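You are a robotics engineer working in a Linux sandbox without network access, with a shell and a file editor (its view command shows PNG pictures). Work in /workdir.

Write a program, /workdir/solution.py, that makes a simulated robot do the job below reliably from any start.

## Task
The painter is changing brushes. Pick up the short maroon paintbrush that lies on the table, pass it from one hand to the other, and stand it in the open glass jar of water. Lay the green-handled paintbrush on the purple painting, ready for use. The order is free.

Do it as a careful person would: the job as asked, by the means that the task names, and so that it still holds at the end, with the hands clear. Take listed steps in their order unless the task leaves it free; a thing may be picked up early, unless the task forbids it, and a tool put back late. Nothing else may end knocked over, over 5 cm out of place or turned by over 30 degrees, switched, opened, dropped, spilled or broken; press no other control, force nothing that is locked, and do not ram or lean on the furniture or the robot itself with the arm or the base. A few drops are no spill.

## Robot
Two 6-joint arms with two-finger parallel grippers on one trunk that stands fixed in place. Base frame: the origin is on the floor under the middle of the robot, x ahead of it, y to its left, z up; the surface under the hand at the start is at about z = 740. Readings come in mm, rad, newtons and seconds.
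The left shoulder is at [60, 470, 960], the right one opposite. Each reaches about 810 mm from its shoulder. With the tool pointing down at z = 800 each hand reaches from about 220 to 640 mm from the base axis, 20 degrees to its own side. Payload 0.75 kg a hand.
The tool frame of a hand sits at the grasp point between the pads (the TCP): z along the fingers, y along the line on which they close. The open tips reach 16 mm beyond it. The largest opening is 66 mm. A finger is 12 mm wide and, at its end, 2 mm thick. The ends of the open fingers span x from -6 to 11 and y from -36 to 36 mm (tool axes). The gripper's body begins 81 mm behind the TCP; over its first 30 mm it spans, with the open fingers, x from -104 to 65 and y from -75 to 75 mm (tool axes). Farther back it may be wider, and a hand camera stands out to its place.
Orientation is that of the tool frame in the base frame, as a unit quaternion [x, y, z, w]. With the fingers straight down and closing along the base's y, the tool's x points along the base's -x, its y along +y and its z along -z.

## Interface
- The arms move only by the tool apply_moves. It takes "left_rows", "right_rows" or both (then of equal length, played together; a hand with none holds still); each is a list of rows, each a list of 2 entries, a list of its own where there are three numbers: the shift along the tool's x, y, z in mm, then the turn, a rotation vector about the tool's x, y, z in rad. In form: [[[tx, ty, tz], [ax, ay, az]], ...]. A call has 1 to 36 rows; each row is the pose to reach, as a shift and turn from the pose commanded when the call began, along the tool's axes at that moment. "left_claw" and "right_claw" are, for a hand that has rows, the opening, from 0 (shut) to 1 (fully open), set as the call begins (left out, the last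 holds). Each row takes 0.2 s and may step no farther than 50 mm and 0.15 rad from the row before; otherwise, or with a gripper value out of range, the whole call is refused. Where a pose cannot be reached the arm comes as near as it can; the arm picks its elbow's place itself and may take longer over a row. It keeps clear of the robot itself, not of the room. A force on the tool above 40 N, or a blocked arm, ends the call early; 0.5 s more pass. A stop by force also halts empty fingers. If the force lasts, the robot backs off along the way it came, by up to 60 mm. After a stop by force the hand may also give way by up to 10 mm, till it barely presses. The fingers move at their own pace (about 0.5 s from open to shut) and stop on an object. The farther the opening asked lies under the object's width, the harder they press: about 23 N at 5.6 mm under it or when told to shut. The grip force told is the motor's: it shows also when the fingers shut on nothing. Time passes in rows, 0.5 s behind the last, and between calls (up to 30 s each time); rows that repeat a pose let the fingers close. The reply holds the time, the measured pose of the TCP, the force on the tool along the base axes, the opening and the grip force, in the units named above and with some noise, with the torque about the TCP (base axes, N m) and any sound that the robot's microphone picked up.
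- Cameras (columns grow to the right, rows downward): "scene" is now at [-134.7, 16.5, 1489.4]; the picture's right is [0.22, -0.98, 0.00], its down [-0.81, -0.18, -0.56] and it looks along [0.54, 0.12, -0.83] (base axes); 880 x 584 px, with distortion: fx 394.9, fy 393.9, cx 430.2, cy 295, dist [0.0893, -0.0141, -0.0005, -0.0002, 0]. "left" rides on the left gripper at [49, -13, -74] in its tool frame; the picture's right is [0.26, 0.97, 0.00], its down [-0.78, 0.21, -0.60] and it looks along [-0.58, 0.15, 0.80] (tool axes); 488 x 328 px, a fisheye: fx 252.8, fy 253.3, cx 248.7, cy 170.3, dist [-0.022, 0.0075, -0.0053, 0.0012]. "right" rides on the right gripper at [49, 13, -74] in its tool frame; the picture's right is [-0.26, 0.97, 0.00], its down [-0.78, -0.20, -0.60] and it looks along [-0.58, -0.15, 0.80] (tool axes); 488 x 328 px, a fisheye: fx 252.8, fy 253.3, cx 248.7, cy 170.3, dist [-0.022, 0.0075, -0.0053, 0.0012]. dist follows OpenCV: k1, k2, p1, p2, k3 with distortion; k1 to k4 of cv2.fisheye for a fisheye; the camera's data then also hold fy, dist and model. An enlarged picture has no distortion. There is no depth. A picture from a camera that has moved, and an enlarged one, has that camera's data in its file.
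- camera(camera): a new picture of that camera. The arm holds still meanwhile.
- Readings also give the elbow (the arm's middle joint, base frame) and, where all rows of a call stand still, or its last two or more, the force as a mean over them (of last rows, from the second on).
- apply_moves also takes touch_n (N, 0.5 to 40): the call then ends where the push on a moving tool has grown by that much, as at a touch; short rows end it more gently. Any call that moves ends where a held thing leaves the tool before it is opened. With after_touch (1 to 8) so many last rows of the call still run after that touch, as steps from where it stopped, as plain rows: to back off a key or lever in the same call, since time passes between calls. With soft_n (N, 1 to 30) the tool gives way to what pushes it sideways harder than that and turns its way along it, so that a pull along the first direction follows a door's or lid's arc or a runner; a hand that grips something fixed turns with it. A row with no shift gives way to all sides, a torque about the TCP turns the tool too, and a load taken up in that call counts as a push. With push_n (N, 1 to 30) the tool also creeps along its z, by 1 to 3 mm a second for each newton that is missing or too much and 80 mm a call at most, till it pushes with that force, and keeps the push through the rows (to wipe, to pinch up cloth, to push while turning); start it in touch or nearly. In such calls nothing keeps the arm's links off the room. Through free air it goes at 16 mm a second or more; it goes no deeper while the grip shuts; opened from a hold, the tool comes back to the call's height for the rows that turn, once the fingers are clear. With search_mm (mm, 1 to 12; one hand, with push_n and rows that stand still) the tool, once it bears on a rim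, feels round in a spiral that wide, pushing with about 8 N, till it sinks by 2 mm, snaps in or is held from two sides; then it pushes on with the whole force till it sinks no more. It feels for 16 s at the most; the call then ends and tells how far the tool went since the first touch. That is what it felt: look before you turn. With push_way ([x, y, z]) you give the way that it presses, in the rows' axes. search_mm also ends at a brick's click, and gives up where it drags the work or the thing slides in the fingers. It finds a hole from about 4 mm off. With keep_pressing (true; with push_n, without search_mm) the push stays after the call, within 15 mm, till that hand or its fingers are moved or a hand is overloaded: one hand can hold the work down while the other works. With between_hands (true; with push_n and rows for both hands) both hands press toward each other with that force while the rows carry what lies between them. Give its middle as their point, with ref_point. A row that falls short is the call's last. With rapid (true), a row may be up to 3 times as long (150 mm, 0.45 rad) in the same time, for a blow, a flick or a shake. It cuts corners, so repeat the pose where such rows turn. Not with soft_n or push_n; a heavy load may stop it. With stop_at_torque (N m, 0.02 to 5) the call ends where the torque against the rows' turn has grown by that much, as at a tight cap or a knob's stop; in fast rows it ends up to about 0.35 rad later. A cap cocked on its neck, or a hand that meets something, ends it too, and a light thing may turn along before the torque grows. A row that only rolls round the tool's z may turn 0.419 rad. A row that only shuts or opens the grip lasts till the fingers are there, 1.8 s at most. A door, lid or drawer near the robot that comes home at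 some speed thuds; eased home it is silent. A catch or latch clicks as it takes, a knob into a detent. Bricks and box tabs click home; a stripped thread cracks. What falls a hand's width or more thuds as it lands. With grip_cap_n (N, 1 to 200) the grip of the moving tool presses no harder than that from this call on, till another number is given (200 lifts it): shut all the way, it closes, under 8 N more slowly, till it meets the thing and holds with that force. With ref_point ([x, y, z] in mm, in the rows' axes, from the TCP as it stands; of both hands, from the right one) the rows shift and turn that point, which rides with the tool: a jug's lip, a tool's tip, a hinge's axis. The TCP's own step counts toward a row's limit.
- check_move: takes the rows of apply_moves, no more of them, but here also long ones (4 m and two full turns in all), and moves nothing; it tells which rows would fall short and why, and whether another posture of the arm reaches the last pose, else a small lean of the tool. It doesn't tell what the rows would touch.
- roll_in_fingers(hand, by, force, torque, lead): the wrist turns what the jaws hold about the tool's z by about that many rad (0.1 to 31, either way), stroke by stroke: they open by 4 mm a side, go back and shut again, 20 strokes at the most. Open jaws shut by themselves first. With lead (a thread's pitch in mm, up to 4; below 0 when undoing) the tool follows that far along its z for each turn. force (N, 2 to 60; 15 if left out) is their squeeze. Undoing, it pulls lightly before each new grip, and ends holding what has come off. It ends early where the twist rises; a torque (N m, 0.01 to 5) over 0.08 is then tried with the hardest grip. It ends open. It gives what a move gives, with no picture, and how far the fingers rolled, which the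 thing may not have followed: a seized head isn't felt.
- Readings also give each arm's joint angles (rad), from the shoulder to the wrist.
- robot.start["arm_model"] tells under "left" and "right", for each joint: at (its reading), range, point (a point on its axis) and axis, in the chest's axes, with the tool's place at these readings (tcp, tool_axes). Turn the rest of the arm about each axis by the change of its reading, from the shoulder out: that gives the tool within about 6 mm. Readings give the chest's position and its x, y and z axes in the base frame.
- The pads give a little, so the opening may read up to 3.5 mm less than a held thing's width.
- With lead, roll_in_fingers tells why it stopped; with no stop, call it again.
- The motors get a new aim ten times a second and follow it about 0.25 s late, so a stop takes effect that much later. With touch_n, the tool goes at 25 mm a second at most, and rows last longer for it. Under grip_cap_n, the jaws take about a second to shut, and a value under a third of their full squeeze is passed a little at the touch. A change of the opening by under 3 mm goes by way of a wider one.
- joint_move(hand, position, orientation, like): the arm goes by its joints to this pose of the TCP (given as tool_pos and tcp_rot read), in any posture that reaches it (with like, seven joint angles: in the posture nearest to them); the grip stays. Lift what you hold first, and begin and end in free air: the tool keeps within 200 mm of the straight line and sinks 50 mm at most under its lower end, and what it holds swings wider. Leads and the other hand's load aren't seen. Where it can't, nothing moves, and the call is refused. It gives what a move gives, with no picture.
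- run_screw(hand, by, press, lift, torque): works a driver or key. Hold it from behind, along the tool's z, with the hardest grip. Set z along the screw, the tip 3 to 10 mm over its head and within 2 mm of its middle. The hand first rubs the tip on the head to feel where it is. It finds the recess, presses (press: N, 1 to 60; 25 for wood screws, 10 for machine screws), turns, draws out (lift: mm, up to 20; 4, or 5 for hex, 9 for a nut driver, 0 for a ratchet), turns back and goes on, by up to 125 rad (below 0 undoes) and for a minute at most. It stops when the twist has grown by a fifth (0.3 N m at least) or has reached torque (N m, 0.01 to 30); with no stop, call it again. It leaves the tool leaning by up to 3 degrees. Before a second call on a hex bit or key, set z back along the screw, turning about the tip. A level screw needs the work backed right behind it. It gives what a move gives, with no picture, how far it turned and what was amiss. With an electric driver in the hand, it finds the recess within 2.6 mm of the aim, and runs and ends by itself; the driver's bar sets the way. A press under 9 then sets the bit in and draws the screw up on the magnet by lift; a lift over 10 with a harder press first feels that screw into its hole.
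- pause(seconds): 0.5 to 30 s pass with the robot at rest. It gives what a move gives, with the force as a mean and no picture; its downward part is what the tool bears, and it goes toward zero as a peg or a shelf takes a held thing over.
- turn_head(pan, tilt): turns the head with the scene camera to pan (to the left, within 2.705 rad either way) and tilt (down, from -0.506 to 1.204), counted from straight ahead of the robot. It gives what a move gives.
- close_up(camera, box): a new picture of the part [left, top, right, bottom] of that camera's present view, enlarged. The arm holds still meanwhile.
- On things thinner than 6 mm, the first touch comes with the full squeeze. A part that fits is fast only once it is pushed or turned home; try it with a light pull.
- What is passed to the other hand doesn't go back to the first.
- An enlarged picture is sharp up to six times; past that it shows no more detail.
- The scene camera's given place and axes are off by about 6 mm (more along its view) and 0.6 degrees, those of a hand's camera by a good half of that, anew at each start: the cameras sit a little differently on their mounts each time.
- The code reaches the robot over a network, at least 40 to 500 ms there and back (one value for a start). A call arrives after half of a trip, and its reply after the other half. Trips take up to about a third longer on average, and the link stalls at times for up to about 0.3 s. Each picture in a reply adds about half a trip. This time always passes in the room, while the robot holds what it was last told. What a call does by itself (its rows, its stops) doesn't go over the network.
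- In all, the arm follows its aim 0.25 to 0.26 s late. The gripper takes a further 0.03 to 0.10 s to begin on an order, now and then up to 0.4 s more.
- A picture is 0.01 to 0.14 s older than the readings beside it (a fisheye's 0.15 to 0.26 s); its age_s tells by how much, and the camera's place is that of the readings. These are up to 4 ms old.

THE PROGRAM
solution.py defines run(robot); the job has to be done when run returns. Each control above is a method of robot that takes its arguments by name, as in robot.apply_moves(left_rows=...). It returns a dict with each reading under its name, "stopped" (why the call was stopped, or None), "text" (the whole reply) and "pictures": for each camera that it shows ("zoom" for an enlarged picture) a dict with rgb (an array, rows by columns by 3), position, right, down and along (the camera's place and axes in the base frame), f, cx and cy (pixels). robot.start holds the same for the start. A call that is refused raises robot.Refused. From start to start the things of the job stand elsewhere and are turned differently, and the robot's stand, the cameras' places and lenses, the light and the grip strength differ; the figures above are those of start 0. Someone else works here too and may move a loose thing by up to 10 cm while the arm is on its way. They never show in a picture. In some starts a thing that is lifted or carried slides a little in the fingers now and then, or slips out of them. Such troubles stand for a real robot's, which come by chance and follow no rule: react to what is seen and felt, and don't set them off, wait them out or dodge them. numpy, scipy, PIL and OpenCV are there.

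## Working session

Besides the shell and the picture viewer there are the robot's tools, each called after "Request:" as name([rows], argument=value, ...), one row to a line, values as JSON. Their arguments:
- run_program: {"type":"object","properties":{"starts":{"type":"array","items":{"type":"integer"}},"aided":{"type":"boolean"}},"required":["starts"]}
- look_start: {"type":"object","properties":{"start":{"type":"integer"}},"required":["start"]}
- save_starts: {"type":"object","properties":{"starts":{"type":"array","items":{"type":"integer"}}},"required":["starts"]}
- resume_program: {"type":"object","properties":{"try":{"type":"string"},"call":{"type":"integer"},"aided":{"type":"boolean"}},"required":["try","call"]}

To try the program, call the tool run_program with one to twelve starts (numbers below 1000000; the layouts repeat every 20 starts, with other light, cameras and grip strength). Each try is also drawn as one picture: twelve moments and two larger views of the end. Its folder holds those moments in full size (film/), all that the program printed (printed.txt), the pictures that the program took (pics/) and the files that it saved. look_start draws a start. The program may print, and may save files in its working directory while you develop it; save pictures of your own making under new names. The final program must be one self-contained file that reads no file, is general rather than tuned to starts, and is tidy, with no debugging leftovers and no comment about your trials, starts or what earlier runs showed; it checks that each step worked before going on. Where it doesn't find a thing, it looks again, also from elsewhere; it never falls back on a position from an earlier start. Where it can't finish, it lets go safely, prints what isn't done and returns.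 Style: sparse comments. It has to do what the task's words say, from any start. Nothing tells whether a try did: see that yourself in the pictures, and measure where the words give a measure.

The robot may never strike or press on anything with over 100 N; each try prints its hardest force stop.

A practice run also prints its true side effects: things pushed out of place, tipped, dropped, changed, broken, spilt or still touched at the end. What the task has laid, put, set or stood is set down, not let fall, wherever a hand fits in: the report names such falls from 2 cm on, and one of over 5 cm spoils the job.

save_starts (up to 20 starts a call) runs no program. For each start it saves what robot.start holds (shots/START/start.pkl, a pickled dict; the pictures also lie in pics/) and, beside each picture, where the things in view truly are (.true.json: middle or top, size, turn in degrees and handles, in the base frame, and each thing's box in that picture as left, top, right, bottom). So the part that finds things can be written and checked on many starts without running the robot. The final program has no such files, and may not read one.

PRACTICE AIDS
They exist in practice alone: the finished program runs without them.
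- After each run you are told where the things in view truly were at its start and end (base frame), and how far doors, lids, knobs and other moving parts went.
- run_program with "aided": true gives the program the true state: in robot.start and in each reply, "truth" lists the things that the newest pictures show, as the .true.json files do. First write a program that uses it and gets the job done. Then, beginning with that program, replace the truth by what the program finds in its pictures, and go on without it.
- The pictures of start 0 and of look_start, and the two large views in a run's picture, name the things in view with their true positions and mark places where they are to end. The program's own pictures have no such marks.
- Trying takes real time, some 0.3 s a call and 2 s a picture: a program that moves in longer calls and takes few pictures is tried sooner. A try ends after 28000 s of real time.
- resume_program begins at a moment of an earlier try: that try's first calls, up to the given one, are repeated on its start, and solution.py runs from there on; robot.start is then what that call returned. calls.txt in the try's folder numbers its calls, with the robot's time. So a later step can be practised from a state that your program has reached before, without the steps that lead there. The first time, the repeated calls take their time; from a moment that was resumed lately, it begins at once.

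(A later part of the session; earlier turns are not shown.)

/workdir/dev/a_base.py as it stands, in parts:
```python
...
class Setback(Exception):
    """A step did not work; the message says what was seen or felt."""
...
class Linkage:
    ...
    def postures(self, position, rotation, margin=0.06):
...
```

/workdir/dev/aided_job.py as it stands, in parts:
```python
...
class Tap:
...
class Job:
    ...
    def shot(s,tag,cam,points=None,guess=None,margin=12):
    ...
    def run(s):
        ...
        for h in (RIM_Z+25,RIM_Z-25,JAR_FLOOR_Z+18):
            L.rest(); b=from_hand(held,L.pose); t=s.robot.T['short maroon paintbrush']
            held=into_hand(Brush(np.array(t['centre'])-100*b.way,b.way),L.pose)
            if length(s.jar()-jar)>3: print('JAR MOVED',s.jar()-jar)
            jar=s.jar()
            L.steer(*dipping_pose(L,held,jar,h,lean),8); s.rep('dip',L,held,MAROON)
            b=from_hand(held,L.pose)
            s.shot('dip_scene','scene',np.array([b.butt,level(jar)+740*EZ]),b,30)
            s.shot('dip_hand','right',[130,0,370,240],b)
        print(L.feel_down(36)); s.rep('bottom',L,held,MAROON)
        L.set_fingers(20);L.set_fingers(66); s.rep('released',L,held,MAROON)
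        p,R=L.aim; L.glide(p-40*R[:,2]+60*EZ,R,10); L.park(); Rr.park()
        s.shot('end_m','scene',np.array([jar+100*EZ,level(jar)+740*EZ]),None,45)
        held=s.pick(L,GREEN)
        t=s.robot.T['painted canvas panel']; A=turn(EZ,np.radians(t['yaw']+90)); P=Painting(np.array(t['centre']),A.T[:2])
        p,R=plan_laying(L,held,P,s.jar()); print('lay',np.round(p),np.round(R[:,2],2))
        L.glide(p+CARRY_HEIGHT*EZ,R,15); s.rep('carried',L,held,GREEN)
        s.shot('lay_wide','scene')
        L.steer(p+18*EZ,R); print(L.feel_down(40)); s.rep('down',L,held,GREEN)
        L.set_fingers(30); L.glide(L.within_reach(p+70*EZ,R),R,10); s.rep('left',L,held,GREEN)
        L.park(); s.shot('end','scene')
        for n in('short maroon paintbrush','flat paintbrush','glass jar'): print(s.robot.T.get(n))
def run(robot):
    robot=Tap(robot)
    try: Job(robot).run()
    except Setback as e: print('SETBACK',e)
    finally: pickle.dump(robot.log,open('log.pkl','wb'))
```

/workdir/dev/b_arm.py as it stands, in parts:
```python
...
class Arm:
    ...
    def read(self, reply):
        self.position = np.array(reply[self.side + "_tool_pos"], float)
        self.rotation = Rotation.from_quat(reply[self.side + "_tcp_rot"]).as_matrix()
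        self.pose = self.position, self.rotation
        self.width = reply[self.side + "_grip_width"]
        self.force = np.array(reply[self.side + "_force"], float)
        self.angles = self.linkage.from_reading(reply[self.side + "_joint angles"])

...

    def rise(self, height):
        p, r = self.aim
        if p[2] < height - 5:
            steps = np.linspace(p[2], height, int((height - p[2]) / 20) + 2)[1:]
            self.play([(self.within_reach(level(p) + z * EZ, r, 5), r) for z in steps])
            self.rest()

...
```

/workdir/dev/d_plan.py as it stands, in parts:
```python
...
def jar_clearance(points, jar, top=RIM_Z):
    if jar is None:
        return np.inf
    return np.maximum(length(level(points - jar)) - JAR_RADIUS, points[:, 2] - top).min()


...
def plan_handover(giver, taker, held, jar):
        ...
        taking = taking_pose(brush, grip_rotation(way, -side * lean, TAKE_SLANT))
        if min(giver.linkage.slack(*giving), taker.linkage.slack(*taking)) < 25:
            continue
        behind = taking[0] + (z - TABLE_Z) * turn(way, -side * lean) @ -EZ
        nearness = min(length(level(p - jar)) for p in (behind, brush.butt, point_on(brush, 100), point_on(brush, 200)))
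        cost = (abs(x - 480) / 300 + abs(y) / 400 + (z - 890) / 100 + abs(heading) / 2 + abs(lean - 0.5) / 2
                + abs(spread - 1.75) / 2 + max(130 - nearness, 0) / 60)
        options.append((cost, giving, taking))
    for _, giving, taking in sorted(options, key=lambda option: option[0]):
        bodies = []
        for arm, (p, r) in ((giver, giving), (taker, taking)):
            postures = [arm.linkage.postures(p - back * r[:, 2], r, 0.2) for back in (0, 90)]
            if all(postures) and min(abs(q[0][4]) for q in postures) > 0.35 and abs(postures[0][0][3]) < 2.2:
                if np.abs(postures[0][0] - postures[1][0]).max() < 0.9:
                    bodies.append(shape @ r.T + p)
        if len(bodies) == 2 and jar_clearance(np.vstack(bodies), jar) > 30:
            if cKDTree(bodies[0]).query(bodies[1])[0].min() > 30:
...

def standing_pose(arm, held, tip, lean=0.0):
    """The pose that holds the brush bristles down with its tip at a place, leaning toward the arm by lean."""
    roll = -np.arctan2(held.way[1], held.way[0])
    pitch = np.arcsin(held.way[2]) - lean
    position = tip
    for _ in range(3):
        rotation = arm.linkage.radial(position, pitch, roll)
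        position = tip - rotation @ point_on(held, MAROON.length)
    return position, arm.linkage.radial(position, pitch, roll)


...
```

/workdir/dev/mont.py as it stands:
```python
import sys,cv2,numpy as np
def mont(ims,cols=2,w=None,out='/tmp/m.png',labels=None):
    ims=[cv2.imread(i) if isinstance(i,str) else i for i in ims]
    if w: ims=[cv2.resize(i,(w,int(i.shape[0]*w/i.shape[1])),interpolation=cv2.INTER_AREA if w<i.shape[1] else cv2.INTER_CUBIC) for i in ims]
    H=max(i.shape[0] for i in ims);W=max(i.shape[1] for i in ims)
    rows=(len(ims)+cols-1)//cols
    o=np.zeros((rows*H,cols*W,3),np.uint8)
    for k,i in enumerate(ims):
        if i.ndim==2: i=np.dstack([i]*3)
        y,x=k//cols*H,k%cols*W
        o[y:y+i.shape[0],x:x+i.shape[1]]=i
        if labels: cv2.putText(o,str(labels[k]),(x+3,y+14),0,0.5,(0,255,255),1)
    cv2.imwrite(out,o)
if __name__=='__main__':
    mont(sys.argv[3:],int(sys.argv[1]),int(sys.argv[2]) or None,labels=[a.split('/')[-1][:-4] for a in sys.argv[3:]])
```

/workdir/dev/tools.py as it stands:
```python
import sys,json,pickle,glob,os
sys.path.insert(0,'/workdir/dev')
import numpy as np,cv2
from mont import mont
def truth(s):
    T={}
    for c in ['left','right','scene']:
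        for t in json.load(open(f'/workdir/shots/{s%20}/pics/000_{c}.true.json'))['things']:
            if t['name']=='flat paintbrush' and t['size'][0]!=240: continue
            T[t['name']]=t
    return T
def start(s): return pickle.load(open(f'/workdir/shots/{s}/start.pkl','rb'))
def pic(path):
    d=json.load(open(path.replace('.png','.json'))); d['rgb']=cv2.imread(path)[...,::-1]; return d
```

Request:
run_program(starts=[1], aided=true)

```text
start 1: the program ran to its end; ended at 239 s after 169 calls; force stops 0; side effects: none; picture: runs/006_start1/film.png
truly, at the start (base frame, mm): short maroon paintbrush middle [484.0, -141.0, 744.0], turned -128.0 degrees; brush jar top [344.0, -83.0, 744.0], turned 89.0 degrees; flat paintbrush middle [328.0, 511.0, 747.0], turned 4.0 degrees; painted canvas panel middle [460.0, 230.0, 742.0], turned 180.0 degrees; glass jar middle [344.0, -83.0, 791.0], turned 89.0 degrees; sky blue paint pot middle [490.0, 469.0, 751.0], turned 116.0 degrees; mauve paint pot middle [532.0, 468.0, 751.0], turned 5.0 degrees; black paint pot middle [491.0, 511.0, 751.0], turned 5.0 degrees; pink paint pot middle [574.0, 467.0, 751.0], turned -32.0 degrees; grey paint pot middle [533.0, 510.0, 751.0], turned -32.0 degrees; paint palette middle [596.0, 488.0, 748.0], turned 179.0 degrees; red paint pot middle [575.0, 509.0, 751.0], turned -69.0 degrees; ice blue paint pot middle [616.0, 466.0, 751.0], turned 116.0 degrees; coral paint pot middle [617.0, 508.0, 751.0], turned 5.0 degrees; violet paint pot middle [658.0, 465.0, 751.0], turned 42.0 degrees; cream paint pot middle [659.0, 507.0, 751.0], turned 5.0 degrees
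truly, at the end (base frame, mm): short maroon paintbrush middle [344.0, -99.0, 834.0], turned 99.0 degrees; brush jar top [344.0, -83.0, 744.0], turned 89.0 degrees; flat paintbrush middle [464.0, 225.0, 751.0], turned -42.0 degrees; painted canvas panel middle [460.0, 230.0, 742.0], turned 180.0 degrees; sky blue paint pot middle [490.0, 469.0, 751.0], turned 116.0 degrees; black paint pot middle [491.0, 511.0, 751.0], turned 5.0 degrees; mauve paint pot middle [532.0, 468.0, 751.0], turned 5.0 degrees; grey paint pot middle [533.0, 510.0, 751.0], turned -32.0 degrees; paint rag middle [467.0, 679.0, 749.0], its own corners [[536.0, 772.0, 743.0], [401.0, 778.0, 755.0], [401.0, 583.0, 754.0], [539.0, 584.0, 750.0]], 63% lying open; pink paint pot middle [574.0, 467.0, 751.0], turned -32.0 degrees; red paint pot middle [575.0, 509.0, 751.0], turned -69.0 degrees; paint palette middle [596.0, 488.0, 748.0], turned 179.0 degrees
 w 7.4 true-est [-6. -0. -6.] yaw -15.0 est -15 tilt 70 z [866.0, 884.0] estel -0 lag [-2.  1. -9.] q [-1.1 -0.6 -0.8] F [-1.8 -0.3  5.2]
taken: w 5.1 true-est [ 1. -1. -5.] yaw -15.0 est -15 tilt 69 z [868.0, 880.0] estel -1 lag [-2.  3. -7.] q [0.1 0.6 2.4] F [-6.6  7.2  0.6]
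lean 0.0
over: w 5.1 true-est [ 4. -3. -2.] yaw 100.0 est 114 tilt 89 z [904.0, 1105.0] estel -89 lag [ 1.  2. -6.] q [-0.   0.2  0. ] F [ 0.3 -1.4  5.6]
dip: w 5.1 true-est [-0.  0. -0.] yaw 101.0 est 114 tilt 89 z [860.0, 1060.0] estel -89 lag [  2.  -0. -15.] q [-0.1  0.   0.1] F [ 4.8 -7.1 -0.2]
dip: w 5.1 true-est [ 1.  0. -0.] yaw 96.0 est 110 tilt 89 z [827.0, 1027.0] estel -89 lag [-0.  1. -5.] q [-0.  -0.1  0. ] F [ 3.8 -3.2  5.2]
dip: w 5.1 true-est [-1. -0.  0.] yaw 96.0 est 103 tilt 89 z [764.0, 964.0] estel -89 lag [-2.  0. -3.] q [-0.  -0.2  0. ] F [ 0.3 -3.2  6.1]
True
bottom: w 5.1 true-est [-1.  0.  1.] yaw 101.0 est 19 tilt 89 z [744.0, 944.0] estel -90 lag [-1. -0. -2.] q [ 0.  -0.3  0. ] F [-1.5  3.9  4.2]
released: w 66.0 true-est [ -0. -14.  -9.] yaw 99.0 est -23 tilt 76 z [741.0, 927.0] estel -90 lag [-0. -1. -1.] q [ 0.  -0.3  0. ] F [-2.5  1.8  0. ]
grasp green brush 0.01 [343. 512. 756.] [ 0.  0. -1.]
touch True [-3.1  0.7 -0.2] [-4.8 -0.9 10.3]
narrow [-3.  4.  0.] [-6.3  6.1 14.5]
closed: w 12.1 true-est [ 3. -0. -0.] yaw 3.0 est 4 tilt 28 z [734.0, 759.0] estel -0 lag [-2.  2.  1.] q [0.  0.5 0.1] F [-10.5   2.5  12. ]
lifted: w 12.1 true-est [ 3.  0. -1.] yaw 3.0 est 4 tilt 28 z [769.0, 793.0] estel -2 lag [ -8.  -1. -10.] q [0.  0.6 0.1] F [ -3.8  -0.8 -10.9]
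lay [471. 220. 760.] [ 0.  0. -1.]
carried: w 12.0 true-est [ 4. -3. -1.] yaw -41.0 est -41 tilt 28 z [765.0, 791.0] estel -1 lag [-2.  4. -8.] q [0.  1.  0.2] F [-14.3  10.2   1.6]
True
down: w 12.0 true-est [ 3. -2. -1.] yaw -42.0 est -41 tilt 28 z [737.0, 764.0] estel -0 lag [-1.  2. -3.] q [0.  0.9 0.2] F [-4.   3.7  6.9]
left: w 30.0 true-est [ 11. -10. -48.] yaw -42.0 est -41 tilt 27 z [739.0, 763.0] estel -3 lag [ -7.   4. -23.] q [0.  1.1 0.2] F [ 2.2 -2.2 -7. ]
{'name': 'short maroon paintbrush', 'centre': [344.0, -99.0, 834.0], 'size': [200.0, 9.0, 9.0], 'yaw': 99.0, 'tilt': 76, 'foot_top_z': [741.0, 927.0]}
{'name': 'flat paintbrush', 'centre': [464.0, 225.0, 751.0], 'size': [240.0, 22.0, 14.0], 'yaw': -42.0, 'tilt': 27, 'foot_top_z': [739.0, 763.0]}
{'name': 'glass jar', 'centre': [344.0, -83.0, 791.0], 'size': [72.0, 72.0, 103.0], 'yaw': 89.0, 'tilt': 0, 'foot_top_z': [740.0, 843.0]}
```

```bash
cd /workdir; head -10 runs/006_start1/printed.txt
```

```text
grasp maroon brush 0.26 [ 470. -158.  756.] [ 0.  0. -1.]
touch True [-4.2 -1.8  0.3] [-1.8 -2.7 10.2]
narrow [-6.  -0.3  0.4] [-3.8 -2.4 11.9]
closed: w 7.4 true-est [1. 3. 2.] yaw -126.0 est -128 tilt 3 z [738.0, 754.0] estel 1 lag [-4. -1. -1.] q [ 0.   1.  -0.3] F [-3.7 -1.9  9.8]
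lifted: w 7.4 true-est [2. 3. 2.] yaw -126.0 est -128 tilt 4 z [755.0, 774.0] estel 3 lag [-10.  -6. -27.] q [ 0.   1.1 -0.3] F [ 0.   1.1 -7.9]
handover [477.  49. 893.] [ 0.25  0.93 -0.26] [ 0.33 -0.33 -0.88]
swung: w 7.4 true-est [-5.  1. -1.] yaw -13.0 est -15 tilt 70 z [966.0, 983.0] estel -0 lag [ -2.  -0. -10.] q [-1.4 -0.6 -0.4] F [-10.   -7.    3.3]
offered: w 7.4 true-est [-6.  1. -2.] yaw -13.0 est -15 tilt 71 z [871.0, 888.0] estel -0 lag [-2.  1. -9.] q [-1.1 -0.6 -0.8] F [-1.8 -0.3  5.2]
both: w 7.4 true-est [-6. -0. -6.] yaw -15.0 est -15 tilt 70 z [866.0, 884.0] estel -0 lag [-2.  1. -9.] q [-1.1 -0.6 -0.8] F [-1.8 -0.3  5.2]
taken: w 5.1 true-est [ 1. -1. -5.] yaw -15.0 est -15 tilt 69 z [868.0, 880.0] estel -1 lag [-2.  3. -7.] q [0.1 0.6 2.4] F [-6.6  7.2  0.6]
```

View /workdir/runs/006_start1/film.png

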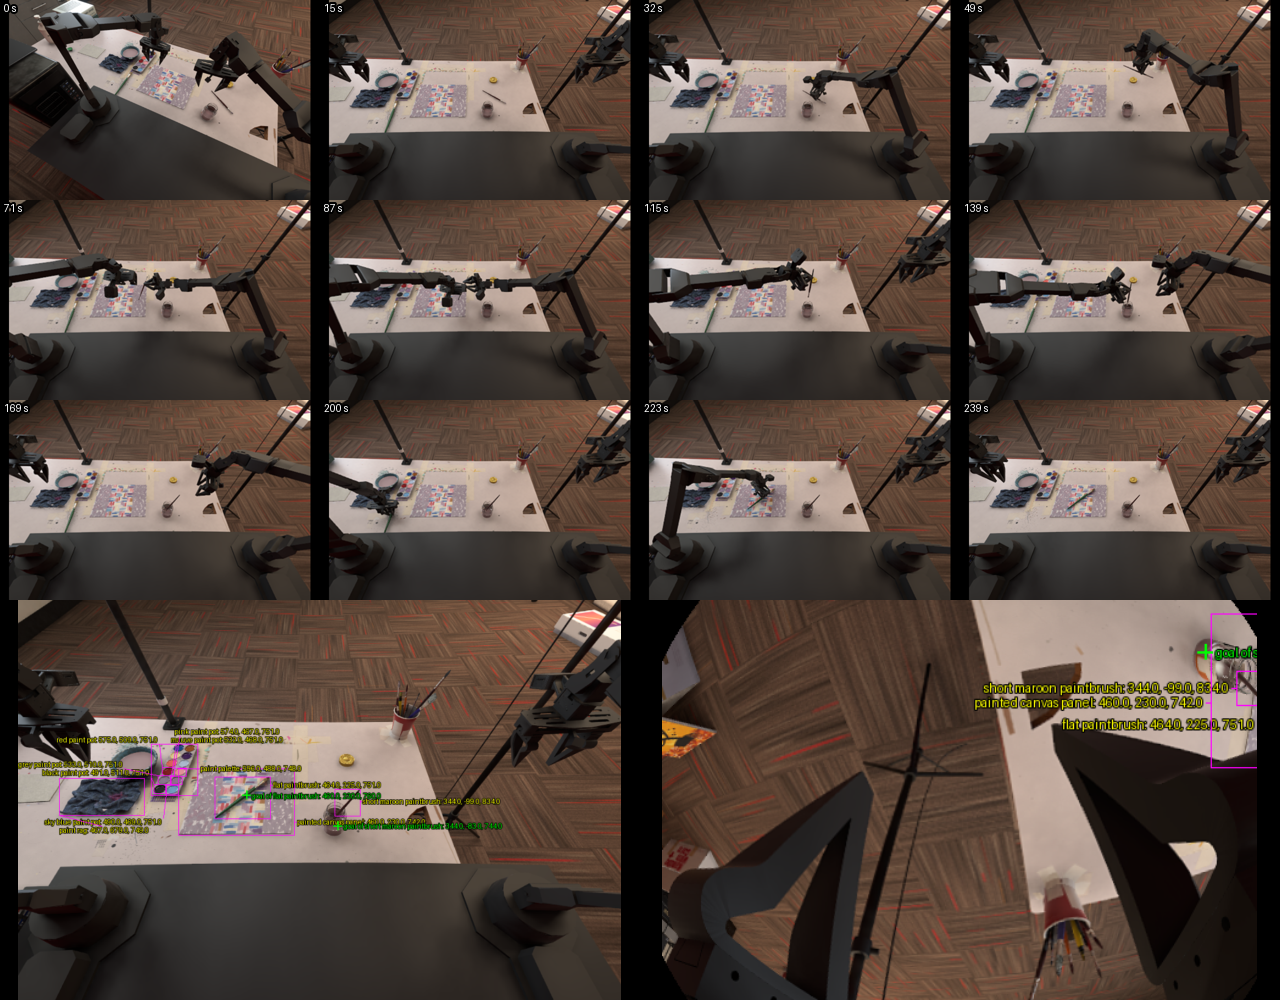

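```bash
cd /workdir; cat >> dev/tools.py <<'E'
def load(run):
    L=pickle.load(open(run+'/log.pkl','rb'))
    for e in L:
        e['pic']['rgb']=cv2.imdecode(e['pic']['rgb'],1); e['run']=run.split('/')[-1]
    return L
E
python3 -c "
import sys; sys.path.insert(0,'dev')
from tools import *
L=load('runs/006_start1'); L=[e for e in L if e['tag'] not in('wide','end')]
mont([cv2.resize(e['pic']['rgb'][...,::-1],None,fx=k,fy=k,interpolation=cv2.INTER_AREA) for e in L for k in [min(360/e['pic']['rgb'].shape[1],250/e['pic']['rgb'].shape[0])]],5,labels=[e['tag'] for e in L])
print([(e['tag'],e['pic']['rgb'].shape,e['pic']['f']) for e in L if 'dist' not in e['pic']])
"
```

```text
[('tile', (580, 880, 3), 956.8), ('tile', (580, 880, 3), 958.3), ('zoom_m', (580, 880, 3), 2889.6), ('take_scene', (580, 880, 3), 1805.5), ('dip_scene', (580, 880, 3), 1363.8), ('dip_hand', (488, 488, 3), 383.6), ('dip_scene', (580, 880, 3), 1515.2), ('dip_hand', (488, 488, 3), 383.6), ('dip_scene', (580, 880, 3), 1813.4), ('dip_hand', (488, 488, 3), 383.6), ('end_m', (580, 880, 3), 1535.9)]
```

View /tmp/m.png

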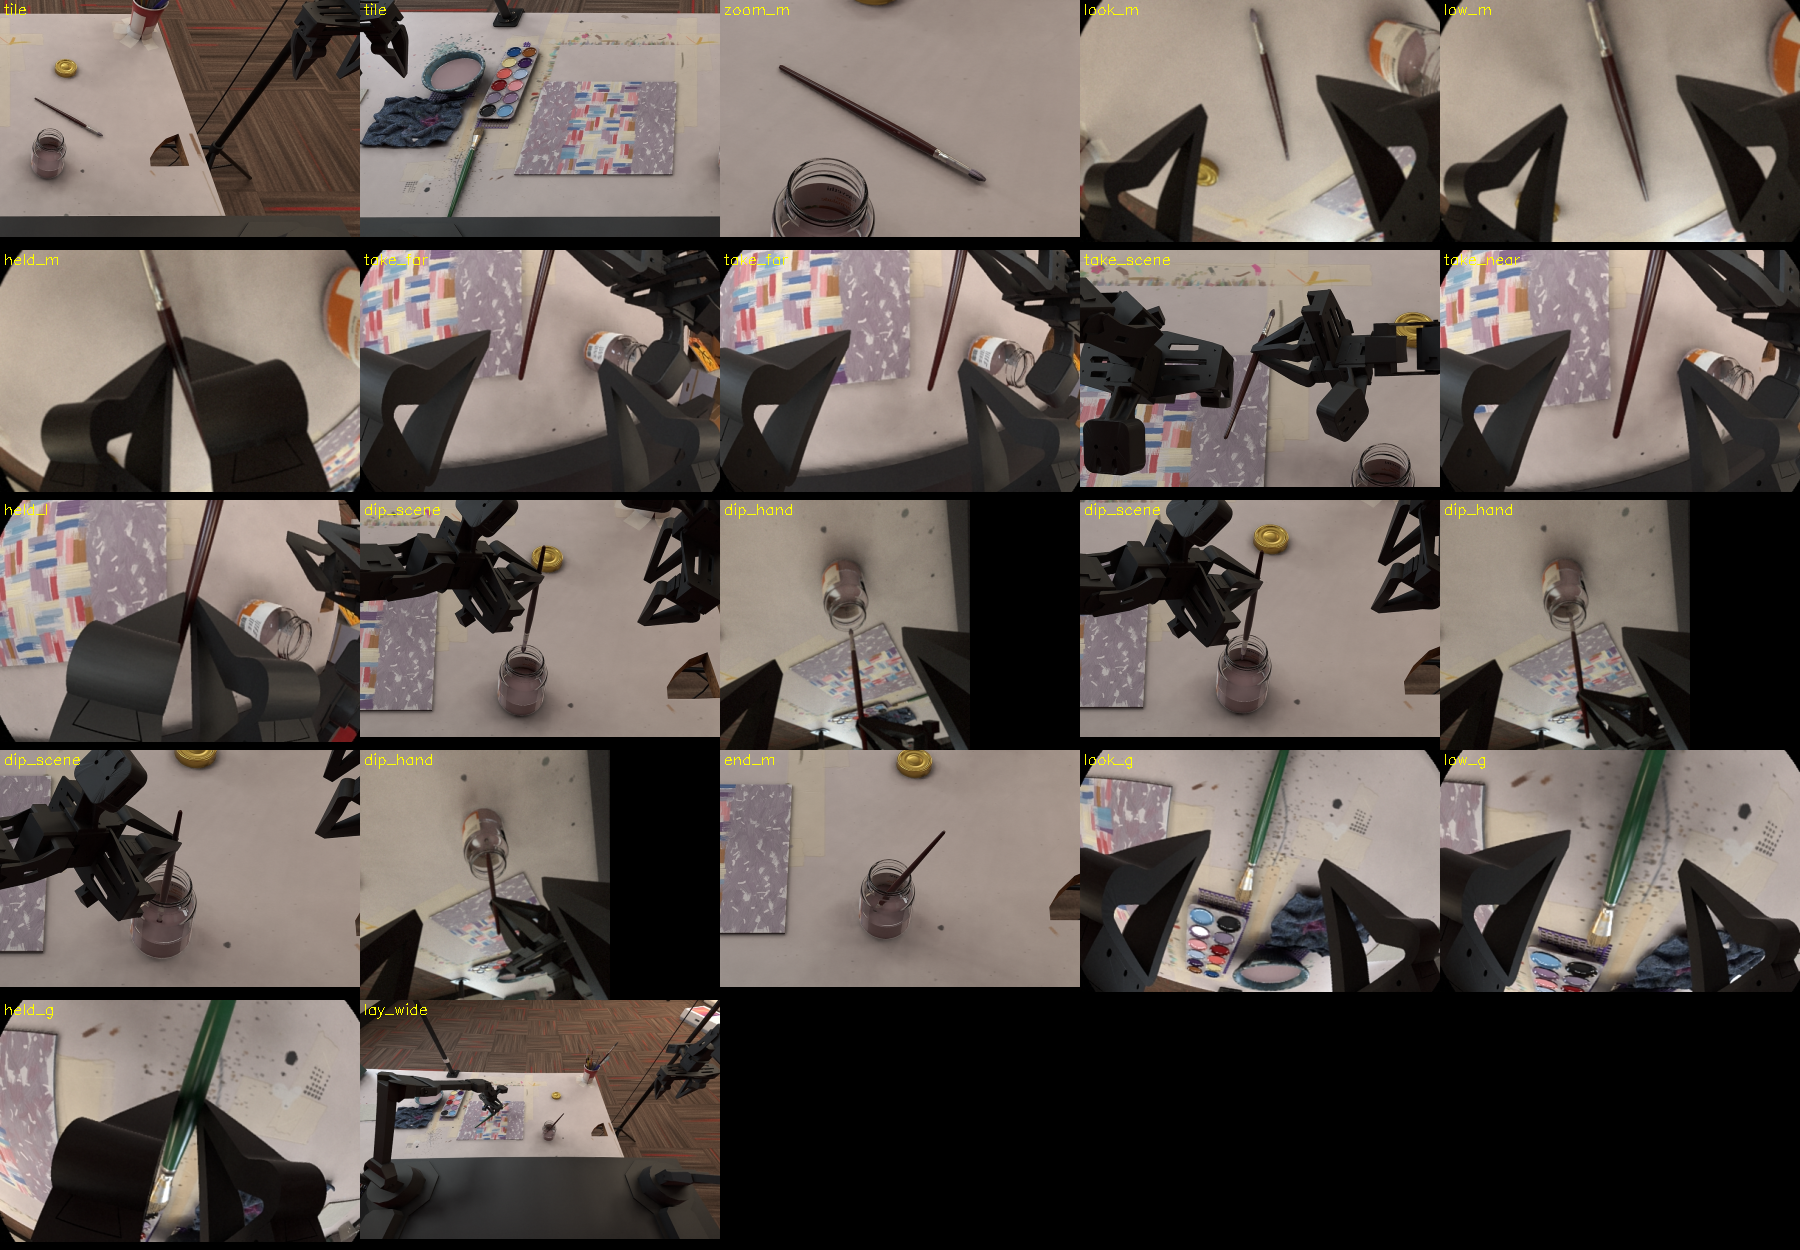

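```bash
cd /workdir; python3 - <<'E'
s=open('dev/d_plan.py').read()
a=s.index("    for _, giving, taking in sorted(options");b=s.index("def standing_pose")
s=s[:a]+'''    best, lowest = None, np.inf
    for cost, giving, taking in sorted(options, key=lambda option: option[0]):
        if cost > lowest:
            break
        if giver.has_play(*giving) and taker.has_play(*taking):
            bodies = [shape @ r.T + p for p, r in (giving, taking)]
            gap = cKDTree(bodies[0]).query(bodies[1])[0].min()
            cost += max(38 - gap, 0) / 8
            if gap > 18 and jar_clearance(np.vstack(bodies), jar) > 30 and cost < lowest:
                best, lowest = (giving, taking[1]), cost
    if best is None:
        raise Setback("the arms have no common place for the hand-over")
    return best


'''+s[b:]
open('dev/d_plan.py','w').write(s)
s=open('dev/b_arm.py').read()
s=s.replace('''    def rise(self''','''    def has_play(self, position, rotation):
        """Whether the hand can back away from this pose with its wrist well bent and far from its limits."""
        near, far = (self.linkage.postures(position - back * rotation[:, 2], rotation, 0.2) for back in (0, 90))
        return bool(near and far and min(abs(near[0][4]), abs(far[0][4])) > 0.35 and abs(near[0][3]) < 2.2
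                    and np.abs(near[0] - far[0]).max() < 0.9)

    def rise(self''')
open('dev/b_arm.py','w').write(s)
s=open('dev/aided_job.py').read()
s=s.replace("""        for n in('short maroon paintbrush','flat paintbrush','glass jar'): print(s.robot.T.get(n))
""","")
s=s.replace("""def run(robot):
    robot=Tap(robot)
    try: Job(robot).run()
    except Setback as e: print('SETBACK',e)
""","""OUT=[]
import builtins
def print(*a): OUT.append(' '.join(map(str,a)))
def run(robot):
    robot=Tap(robot); OUT.clear()
    try: Job(robot).run()
    except Setback as e: builtins.print('SETBACK',e)
""").replace("finally: pickle.dump","finally: open('out.txt','w').write('\\n'.join(OUT)+'\\n'); pickle.dump")
s=s.replace("s.shot('dip_hand','right',[130,0,370,240],b)","s.shot('dip_hand','right',[150,10,350,210],b)")
open('dev/aided_job.py','w').write(s)
E
cat dev/a_base.py dev/b_arm.py dev/d_plan.py dev/aided_job.py > solution.py; python3 /tmp/g.py | grep -E "^(11|12|19) "
```

```text
(no output)
```

Request:
run_program(starts=[20,23,24,28,29,31,33,36,38,39], aided=true)

```text
start 20: the program ran to its end; ended at 212 s after 160 calls; force stops 0; side effects: none; picture: runs/007_start20/film.png
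truly, at the start (base frame, mm): short maroon paintbrush middle [282.0, -180.0, 744.0], turned -150.0 degrees; brush jar top [370.0, -28.0, 744.0], turned -165.0 degrees; flat paintbrush middle [255.0, 364.0, 747.0], turned 77.0 degrees; painted canvas panel middle [460.0, 230.0, 742.0], turned 180.0 degrees; glass jar middle [370.0, -28.0, 791.0], turned -165.0 degrees; sky blue paint pot middle [490.0, 469.0, 751.0], turned 116.0 degrees; mauve paint pot middle [532.0, 468.0, 751.0], turned 5.0 degrees; black paint pot middle [491.0, 511.0, 751.0], turned 5.0 degrees; pink paint pot middle [574.0, 467.0, 751.0], turned -32.0 degrees; grey paint pot middle [533.0, 510.0, 751.0], turned -32.0 degrees; red paint pot middle [575.0, 509.0, 751.0], turned -69.0 degrees; paint palette middle [596.0, 488.0, 748.0], turned 179.0 degrees; ice blue paint pot middle [616.0, 466.0, 751.0], turned 116.0 degrees; coral paint pot middle [617.0, 508.0, 751.0], turned 5.0 degrees; violet paint pot middle [658.0, 465.0, 751.0], turned 42.0 degrees; cream paint pot middle [659.0, 507.0, 751.0], turned 5.0 degrees
truly, at the end (base frame, mm): short maroon paintbrush middle [374.0, -43.0, 833.0], turned 105.0 degrees; brush jar top [370.0, -28.0, 744.0], turned -165.0 degrees; flat paintbrush middle [460.0, 234.0, 751.0], turned 77.0 degrees; painted canvas panel middle [460.0, 230.0, 742.0], turned 180.0 degrees; sky blue paint pot middle [490.0, 469.0, 751.0], turned 116.0 degrees; black paint pot middle [491.0, 511.0, 751.0], turned 5.0 degrees; mauve paint pot middle [532.0, 468.0, 751.0], turned 5.0 degrees; grey paint pot middle [533.0, 510.0, 751.0], turned -32.0 degrees; pink paint pot middle [574.0, 467.0, 751.0], turned -32.0 degrees; paint rag middle [467.0, 679.0, 749.0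], its own corners [[536.0, 772.0, 743.0], [401.0, 778.0, 755.0], [401.0, 583.0, 754.0], [539.0, 584.0, 750.0]], 63% lying open; red paint pot middle [575.0, 509.0, 751.0], turned -69.0 degrees; paint palette middle [596.0, 488.0, 748.0], turned 179.0 degrees

start 23: the program ran to its end; ended at 278 s after 164 calls; force stops 0; side effects: none; picture: runs/007_start23/film.png
truly, at the start (base frame, mm): short maroon paintbrush middle [441.0, -149.0, 744.0], turned 148.0 degrees; brush jar top [301.0, -56.0, 744.0], turned 94.0 degrees; flat paintbrush middle [241.0, 309.0, 747.0], turned -89.0 degrees; painted canvas panel middle [510.0, 230.0, 742.0], turned -180.0 degrees; sky blue paint pot middle [540.0, 469.0, 751.0], turned 116.0 degrees; glass jar middle [301.0, -56.0, 791.0], turned 94.0 degrees; mauve paint pot middle [582.0, 468.0, 751.0], turned 5.0 degrees; black paint pot middle [541.0, 511.0, 751.0], turned 5.0 degrees; pink paint pot middle [624.0, 467.0, 751.0], turned -32.0 degrees; grey paint pot middle [583.0, 510.0, 751.0], turned -32.0 degrees; ice blue paint pot middle [666.0, 467.0, 751.0], turned 116.0 degrees; paint palette middle [646.0, 488.0, 748.0], turned 179.0 degrees; red paint pot middle [625.0, 509.0, 751.0], turned -69.0 degrees; coral paint pot middle [667.0, 509.0, 751.0], turned 5.0 degrees; violet paint pot middle [708.0, 466.0, 751.0], turned 42.0 degrees; cream paint pot middle [709.0, 508.0, 751.0], turned 5.0 degrees
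truly, at the end (base frame, mm): short maroon paintbrush middle [315.0, -62.0, 833.0], turned 148.0 degrees; brush jar top [301.0, -56.0, 744.0], turned 94.0 degrees; flat paintbrush middle [510.0, 230.0, 751.0], turned -87.0 degrees; painted canvas panel middle [510.0, 230.0, 742.0], turned -180.0 degrees; sky blue paint pot middle [540.0, 469.0, 751.0], turned 116.0 degrees; black paint pot middle [541.0, 511.0, 751.0], turned 5.0 degrees; mauve paint pot middle [582.0, 468.0, 751.0], turned 5.0 degrees; grey paint pot middle [583.0, 510.0, 751.0], turned -32.0 degrees

start 24: the program ran to its end; ended at 218 s after 165 calls; force stops 0; side effects: none; picture: runs/007_start24/film.png
truly, at the start (base frame, mm): short maroon paintbrush middle [596.0, -260.0, 744.0], turned -39.0 degrees; flat paintbrush middle [268.0, 325.0, 747.0], turned -95.0 degrees; painted canvas panel middle [460.0, 280.0, 742.0], turned -180.0 degrees; glass jar middle [474.0, 28.0, 791.0], turned -12.0 degrees; sky blue paint pot middle [490.0, 519.0, 751.0], turned 116.0 degrees; mauve paint pot middle [532.0, 518.0, 751.0], turned 5.0 degrees
truly, at the end (base frame, mm): short maroon paintbrush middle [485.0, 18.0, 833.0], turned 130.0 degrees; brush jar top [474.0, 28.0, 744.0], turned -12.0 degrees; flat paintbrush middle [464.0, 278.0, 751.0], turned -95.0 degrees; painted canvas panel middle [465.0, 279.0, 742.0], turned -180.0 degrees; sky blue paint pot middle [490.0, 519.0, 751.0], turned 116.0 degrees; black paint pot middle [491.0, 561.0, 751.0], turned 5.0 degrees; mauve paint pot middle [532.0, 518.0, 751.0], turned 5.0 degrees; grey paint pot middle [533.0, 560.0, 751.0], turned -32.0 degrees; pink paint pot middle [574.0, 517.0, 751.0],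 turned -32.0 degrees; red paint pot middle [575.0, 559.0, 751.0], turned -69.0 degrees
truly, parts that move: studio lamp switch turns from -10 (shut) to 10 (open) degrees: -10 at the start, -10 to -10 on the way, -10 at the end

start 28: the program ran to its end; ended at 206 s after 159 calls; force stops 0; side effects: none; picture: runs/007_start28/film.png
truly, at the start (base frame, mm): short maroon paintbrush middle [659.0, -323.0, 744.0], turned -77.0 degrees; flat paintbrush middle [365.0, 238.0, 747.0], turned -81.0 degrees; painted canvas panel middle [610.0, 230.0, 742.0], turned 180.0 degrees; glass jar middle [476.0, -8.0, 791.0], turned -141.0 degrees
truly, at the end (base frame, mm): short maroon paintbrush middle [457.0, -1.0, 842.0], turned -26.0 degrees; brush jar top [476.0, -8.0, 744.0], turned -141.0 degrees; flat paintbrush middle [578.0, 230.0, 751.0], turned -84.0 degrees; painted canvas panel middle [605.0, 230.0, 742.0], turned 180.0 degrees

start 29: the program ran to its end; ended at 188 s after 135 calls; force stops 1, the hardest at 40 N; side effects: none; picture: runs/007_start29/film.png
truly, at the start (base frame, mm): short maroon paintbrush middle [496.0, -154.0, 744.0], turned -162.0 degrees; brush jar top [364.0, -11.0, 744.0], turned -124.0 degrees; flat paintbrush middle [309.0, 341.0, 747.0], turned -90.0 degrees; painted canvas panel middle [510.0, 230.0, 742.0], turned -180.0 degrees; glass jar middle [364.0, -11.0, 791.0], turned -124.0 degrees; sky blue paint pot middle [540.0, 469.0, 751.0], turned 116.0 degrees; mauve paint pot middle [582.0, 468.0, 751.0], turned 5.0 degrees; black paint pot middle [541.0, 511.0, 751.0], turned 5.0 degrees; grey paint pot middle [583.0, 510.0, 751.0], turned -32.0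 degrees; pink paint pot middle [624.0, 467.0, 751.0], turned -32.0 degrees; red paint pot middle [625.0, 509.0, 751.0], turned -69.0 degrees; paint palette middle [646.0, 488.0, 748.0], turned 179.0 degrees; ice blue paint pot middle [666.0, 467.0, 751.0], turned 116.0 degrees; coral paint pot middle [667.0, 509.0, 751.0], turned 5.0 degrees; violet paint pot middle [708.0, 466.0, 751.0], turned 42.0 degrees
truly, at the end (base frame, mm): short maroon paintbrush middle [348.0, 0.0, 840.0], turned -32.0 degrees; brush jar top [364.0, -11.0, 744.0], turned -124.0 degrees; flat paintbrush middle [309.0, 341.0, 747.0], turned -90.0 degrees; painted canvas panel middle [510.0, 230.0, 742.0], turned -180.0 degrees; sky blue paint pot middle [540.0, 469.0, 751.0], turned 116.0 degrees; black paint pot middle [541.0, 511.0, 751.0], turned 5.0 degrees; mauve paint pot middle [582.0, 468.0, 751.0], turned 5.0 degrees; grey paint pot middle [583.0, 510.0, 751.0], turned -32.0 degrees; glass jar middle [364.0, -11.0, 791.0], turned -124.0 degrees; pink paint pot middle [624.0, 467.0, 751.0], turned -32.0 degrees; red paint pot middle [625.0, 509.0, 751.0], turned -69.0 degrees; paint palette middle [646.0, 488.0, 748.0], turned 179.0 degrees; ice blue paint pot middle [666.0, 467.0, 751.0], turned 116.0 degrees; coral paint pot middle [667.0, 509.0, 751.0], turned 5.0 degrees; paint rag middle [517.0, 680.0, 749.0], its own corners [[586.0, 772.0, 743.0], [451.0, 778.0, 755.0], [450.0, 583.0, 754.0], [589.0, 584.0, 750.0]], 63% lying open; violet paint pot middle [708.0, 466.0, 751.0], turned 42.0 degrees
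SETBACK the left arm was stopped: stopped in row 1 (left hand): the force on the tool passed its limit at 40 N (the readings are from after the stop); the commanded pose is now the measured one

start 31: the program ran to its end; ended at 217 s after 161 calls; force stops 0; side effects: none; picture: runs/007_start31/film.png
truly, at the start (base frame, mm): short maroon paintbrush middle [650.0, -217.0, 744.0], turned 2.0 degrees; flat paintbrush middle [312.0, 223.0, 747.0], turned -94.0 degrees; painted canvas panel middle [510.0, 230.0, 742.0], turned -180.0 degrees; glass jar middle [513.0, -31.0, 791.0], turned 4.0 degrees
truly, at the end (base frame, mm): short maroon paintbrush middle [498.0, -19.0, 841.0], turned -41.0 degrees; brush jar top [513.0, -31.0, 744.0], turned 4.0 degrees; flat paintbrush middle [515.0, 223.0, 751.0], turned -93.0 degrees; painted canvas panel middle [512.0, 230.0, 742.0], turned -180.0 degrees; sky blue paint pot middle [540.0, 469.0, 751.0], turned 116.0 degrees; black paint pot middle [541.0, 511.0, 751.0], turned 5.0 degrees; mauve paint pot middle [582.0, 468.0, 751.0], turned 5.0 degrees; grey paint pot middle [583.0, 510.0, 751.0], turned -32.0 degrees

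start 33: the program ran to its end; ended at 244 s after 160 calls; force stops 0; side effects: none; picture: runs/007_start33/film.png
truly, at the start (base frame, mm): short maroon paintbrush middle [289.0, -414.0, 744.0], turned -130.0 degrees; brush jar top [305.0, -266.0, 744.0], turned -116.0 degrees; flat paintbrush middle [613.0, 241.0, 747.0], turned 28.0 degrees; painted canvas panel middle [523.0, -127.0, 742.0], turned 135.0 degrees; glass jar middle [305.0, -266.0, 791.0], turned -116.0 degrees; lid middle [389.0, -530.0, 747.0], turned 135.0 degrees
truly, at the end (base frame, mm): short maroon paintbrush middle [304.0, -251.0, 833.0], turned -86.0 degrees; flat paintbrush middle [482.0, -84.0, 751.0], turned 44.0 degrees; painted canvas panel middle [516.0, -120.0, 742.0], turned 135.0 degrees; lid middle [389.0, -530.0, 747.0], turned 135.0 degrees; glass jar middle [305.0, -266.0, 791.0], turned -116.0 degrees; flat paintbrush middle [298.0, -790.0, 864.0], turned 159.0 degrees; round paintbrush middle [322.0, -774.0, 834.0], turned 109.0 degrees; flat paintbrush middle [370.0, -791.0, 853.0], turned -1.0 degrees; flat paintbrush middle [344.0, -778.0, 832.0], turned 56.0 degrees; tablet middle [677.0, 647.0, 1034.0], turned 136.0 degrees; flat paintbrush middle [303.0, -810.0, 827.0], turned 174.0 degrees; long maroon paintbrush middle [302.0, -840.0, 880.0], turned -143.0 degrees; flat paintbrush middle [360.0, -804.0, 827.0], turned -29.0 degrees; flat paintbrush middle [309.0, -820.0, 823.0], turned -162.0 degrees; round paintbrush middle [352.0, -828.0, 835.0], turned -38.0 degrees; round paintbrush middle [332.0, -839.0, 828.0], turned -92.0 degrees

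start 36: the program ran to its end; ended at 269 s after 167 calls; force stops 0; side effects: none; picture: runs/007_start36/film.png
truly, at the start (base frame, mm): short maroon paintbrush middle [449.0, -168.0, 744.0], turned -10.0 degrees; brush jar top [349.0, -68.0, 744.0], turned 130.0 degrees; flat paintbrush middle [230.0, 290.0, 747.0], turned -70.0 degrees; painted canvas panel middle [460.0, 280.0, 742.0], turned 180.0 degrees; glass jar middle [349.0, -68.0, 791.0], turned 130.0 degrees; sky blue paint pot middle [490.0, 519.0, 751.0], turned 116.0 degrees; mauve paint pot middle [532.0, 518.0, 751.0], turned 5.0 degrees; pink paint pot middle [574.0, 517.0, 751.0], turned -32.0 degrees; lid middle [650.0, -100.0, 747.0], turned 180.0 degrees; black paint pot middle [491.0, 561.0, 751.0], turned 5.0 degrees; grey paint pot middle [533.0, 560.0, 751.0], turned -32.0 degrees; ice blue paint pot middle [616.0, 516.0, 751.0], turned 116.0 degrees; paint palette middle [596.0, 538.0, 748.0], turned 179.0 degrees; red paint pot middle [575.0, 559.0, 751.0], turned -69.0 degrees; violet paint pot middle [658.0, 515.0, 751.0], turned 42.0 degrees; coral paint pot middle [617.0, 558.0, 751.0], turned 5.0 degrees
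truly, at the end (base frame, mm): short maroon paintbrush middle [345.0, -54.0, 833.0], turned -76.0 degrees; brush jar top [349.0, -68.0, 744.0], turned 130.0 degrees; flat paintbrush middle [458.0, 281.0, 751.0], turned -67.0 degrees; painted canvas panel middle [461.0, 280.0, 742.0], turned 180.0 degrees; sky blue paint pot middle [490.0, 519.0, 751.0], turned 116.0 degrees; black paint pot middle [491.0, 561.0, 751.0], turned 5.0 degrees; mauve paint pot middle [532.0, 518.0, 751.0], turned 5.0 degrees; grey paint pot middle [533.0, 560.0, 751.0], turned -32.0 degrees; pink paint pot middle [574.0, 517.0, 751.0], turned -32.0 degrees; red paint pot middle [575.0, 559.0, 751.0], turned -69.0 degrees

start 38: the program ran to its end; ended at 249 s after 170 calls; force stops 0; side effects: none; picture: runs/007_start38/film.png
truly, at the start (base frame, mm): short maroon paintbrush middle [536.0, -229.0, 744.0], turned -21.0 degrees; brush jar top [512.0, -107.0, 744.0], turned -116.0 degrees; flat paintbrush middle [306.0, 373.0, 747.0], turned -79.0 degrees; painted canvas panel middle [510.0, 230.0, 742.0], turned 180.0 degrees; glass jar middle [512.0, -107.0, 791.0], turned -116.0 degrees; lid middle [700.0, -150.0, 747.0], turned 180.0 degrees; sky blue paint pot middle [540.0, 469.0, 751.0], turned 116.0 degrees; mauve paint pot middle [582.0, 468.0, 751.0], turned 5.0 degrees; black paint pot middle [541.0, 511.0, 751.0], turned 5.0 degrees; pink paint pot middle [624.0, 467.0, 751.0], turned -32.0 degrees; grey paint pot middle [583.0, 510.0, 751.0], turned -32.0 degrees; red paint pot middle [625.0, 509.0, 751.0], turned -69.0 degrees; paint palette middle [646.0, 488.0, 748.0], turned 179.0 degrees; ice blue paint pot middle [666.0, 466.0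, 751.0], turned 116.0 degrees
truly, at the end (base frame, mm): short maroon paintbrush middle [553.0, -49.0, 744.0], turned 106.0 degrees; brush jar top [515.0, -109.0, 744.0], turned -135.0 degrees; flat paintbrush middle [507.0, 228.0, 751.0], turned -81.0 degrees; painted canvas panel middle [505.0, 229.0, 742.0], turned 180.0 degrees; sky blue paint pot middle [540.0, 469.0, 751.0], turned 116.0 degrees; black paint pot middle [541.0, 511.0, 751.0], turned 5.0 degrees; mauve paint pot middle [582.0, 468.0, 751.0], turned 5.0 degrees; grey paint pot middle [583.0, 510.0, 751.0], turned -32.0 degrees; paint rag middle [517.0, 679.0, 749.0], its own corners [[586.0, 772.0, 743.0], [451.0, 778.0, 755.0], [451.0, 583.0, 754.0], [589.0, 584.0, 750.0]], 63% lying open

start 39: the program ran to its end; ended at 249 s after 163 calls; force stops 0; side effects: none; picture: runs/007_start39/film.png
truly, at the start (base frame, mm): short maroon paintbrush middle [444.0, -95.0, 744.0], turned 169.0 degrees; brush jar top [495.0, -3.0, 744.0], turned -90.0 degrees; flat paintbrush middle [248.0, 336.0, 747.0], turned -86.0 degrees; painted canvas panel middle [510.0, 230.0, 742.0], turned 180.0 degrees; glass jar middle [495.0, -3.0, 791.0], turned -90.0 degrees; sky blue paint pot middle [540.0, 469.0, 751.0], turned 116.0 degrees; mauve paint pot middle [582.0, 468.0, 751.0], turned 5.0 degrees; black paint pot middle [541.0, 511.0, 751.0], turned 5.0 degrees; pink paint pot middle [624.0, 467.0, 751.0], turned -32.0 degrees; grey paint pot middle [583.0, 510.0, 751.0], turned -32.0 degrees; red paint pot middle [625.0, 509.0, 751.0], turned -69.0 degrees; paint palette middle [646.0, 488.0, 748.0], turned 179.0 degrees; ice blue paint pot middle [666.0, 466.0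, 751.0], turned 116.0 degrees; coral paint pot middle [667.0, 508.0, 751.0], turned 5.0 degrees; violet paint pot middle [708.0, 465.0, 751.0], turned 42.0 degrees; cream paint pot middle [709.0, 507.0, 751.0], turned 5.0 degrees
truly, at the end (base frame, mm): short maroon paintbrush middle [481.0, 4.0, 834.0], turned -37.0 degrees; brush jar top [495.0, -3.0, 744.0], turned -90.0 degrees; flat paintbrush middle [515.0, 222.0, 751.0], turned -86.0 degrees; painted canvas panel middle [510.0, 230.0, 742.0], turned 180.0 degrees; sky blue paint pot middle [540.0, 469.0, 751.0], turned 116.0 degrees; black paint pot middle [541.0, 511.0, 751.0], turned 5.0 degrees; mauve paint pot middle [582.0, 468.0, 751.0], turned 5.0 degrees; grey paint pot middle [583.0, 510.0, 751.0], turned -32.0 degrees
```

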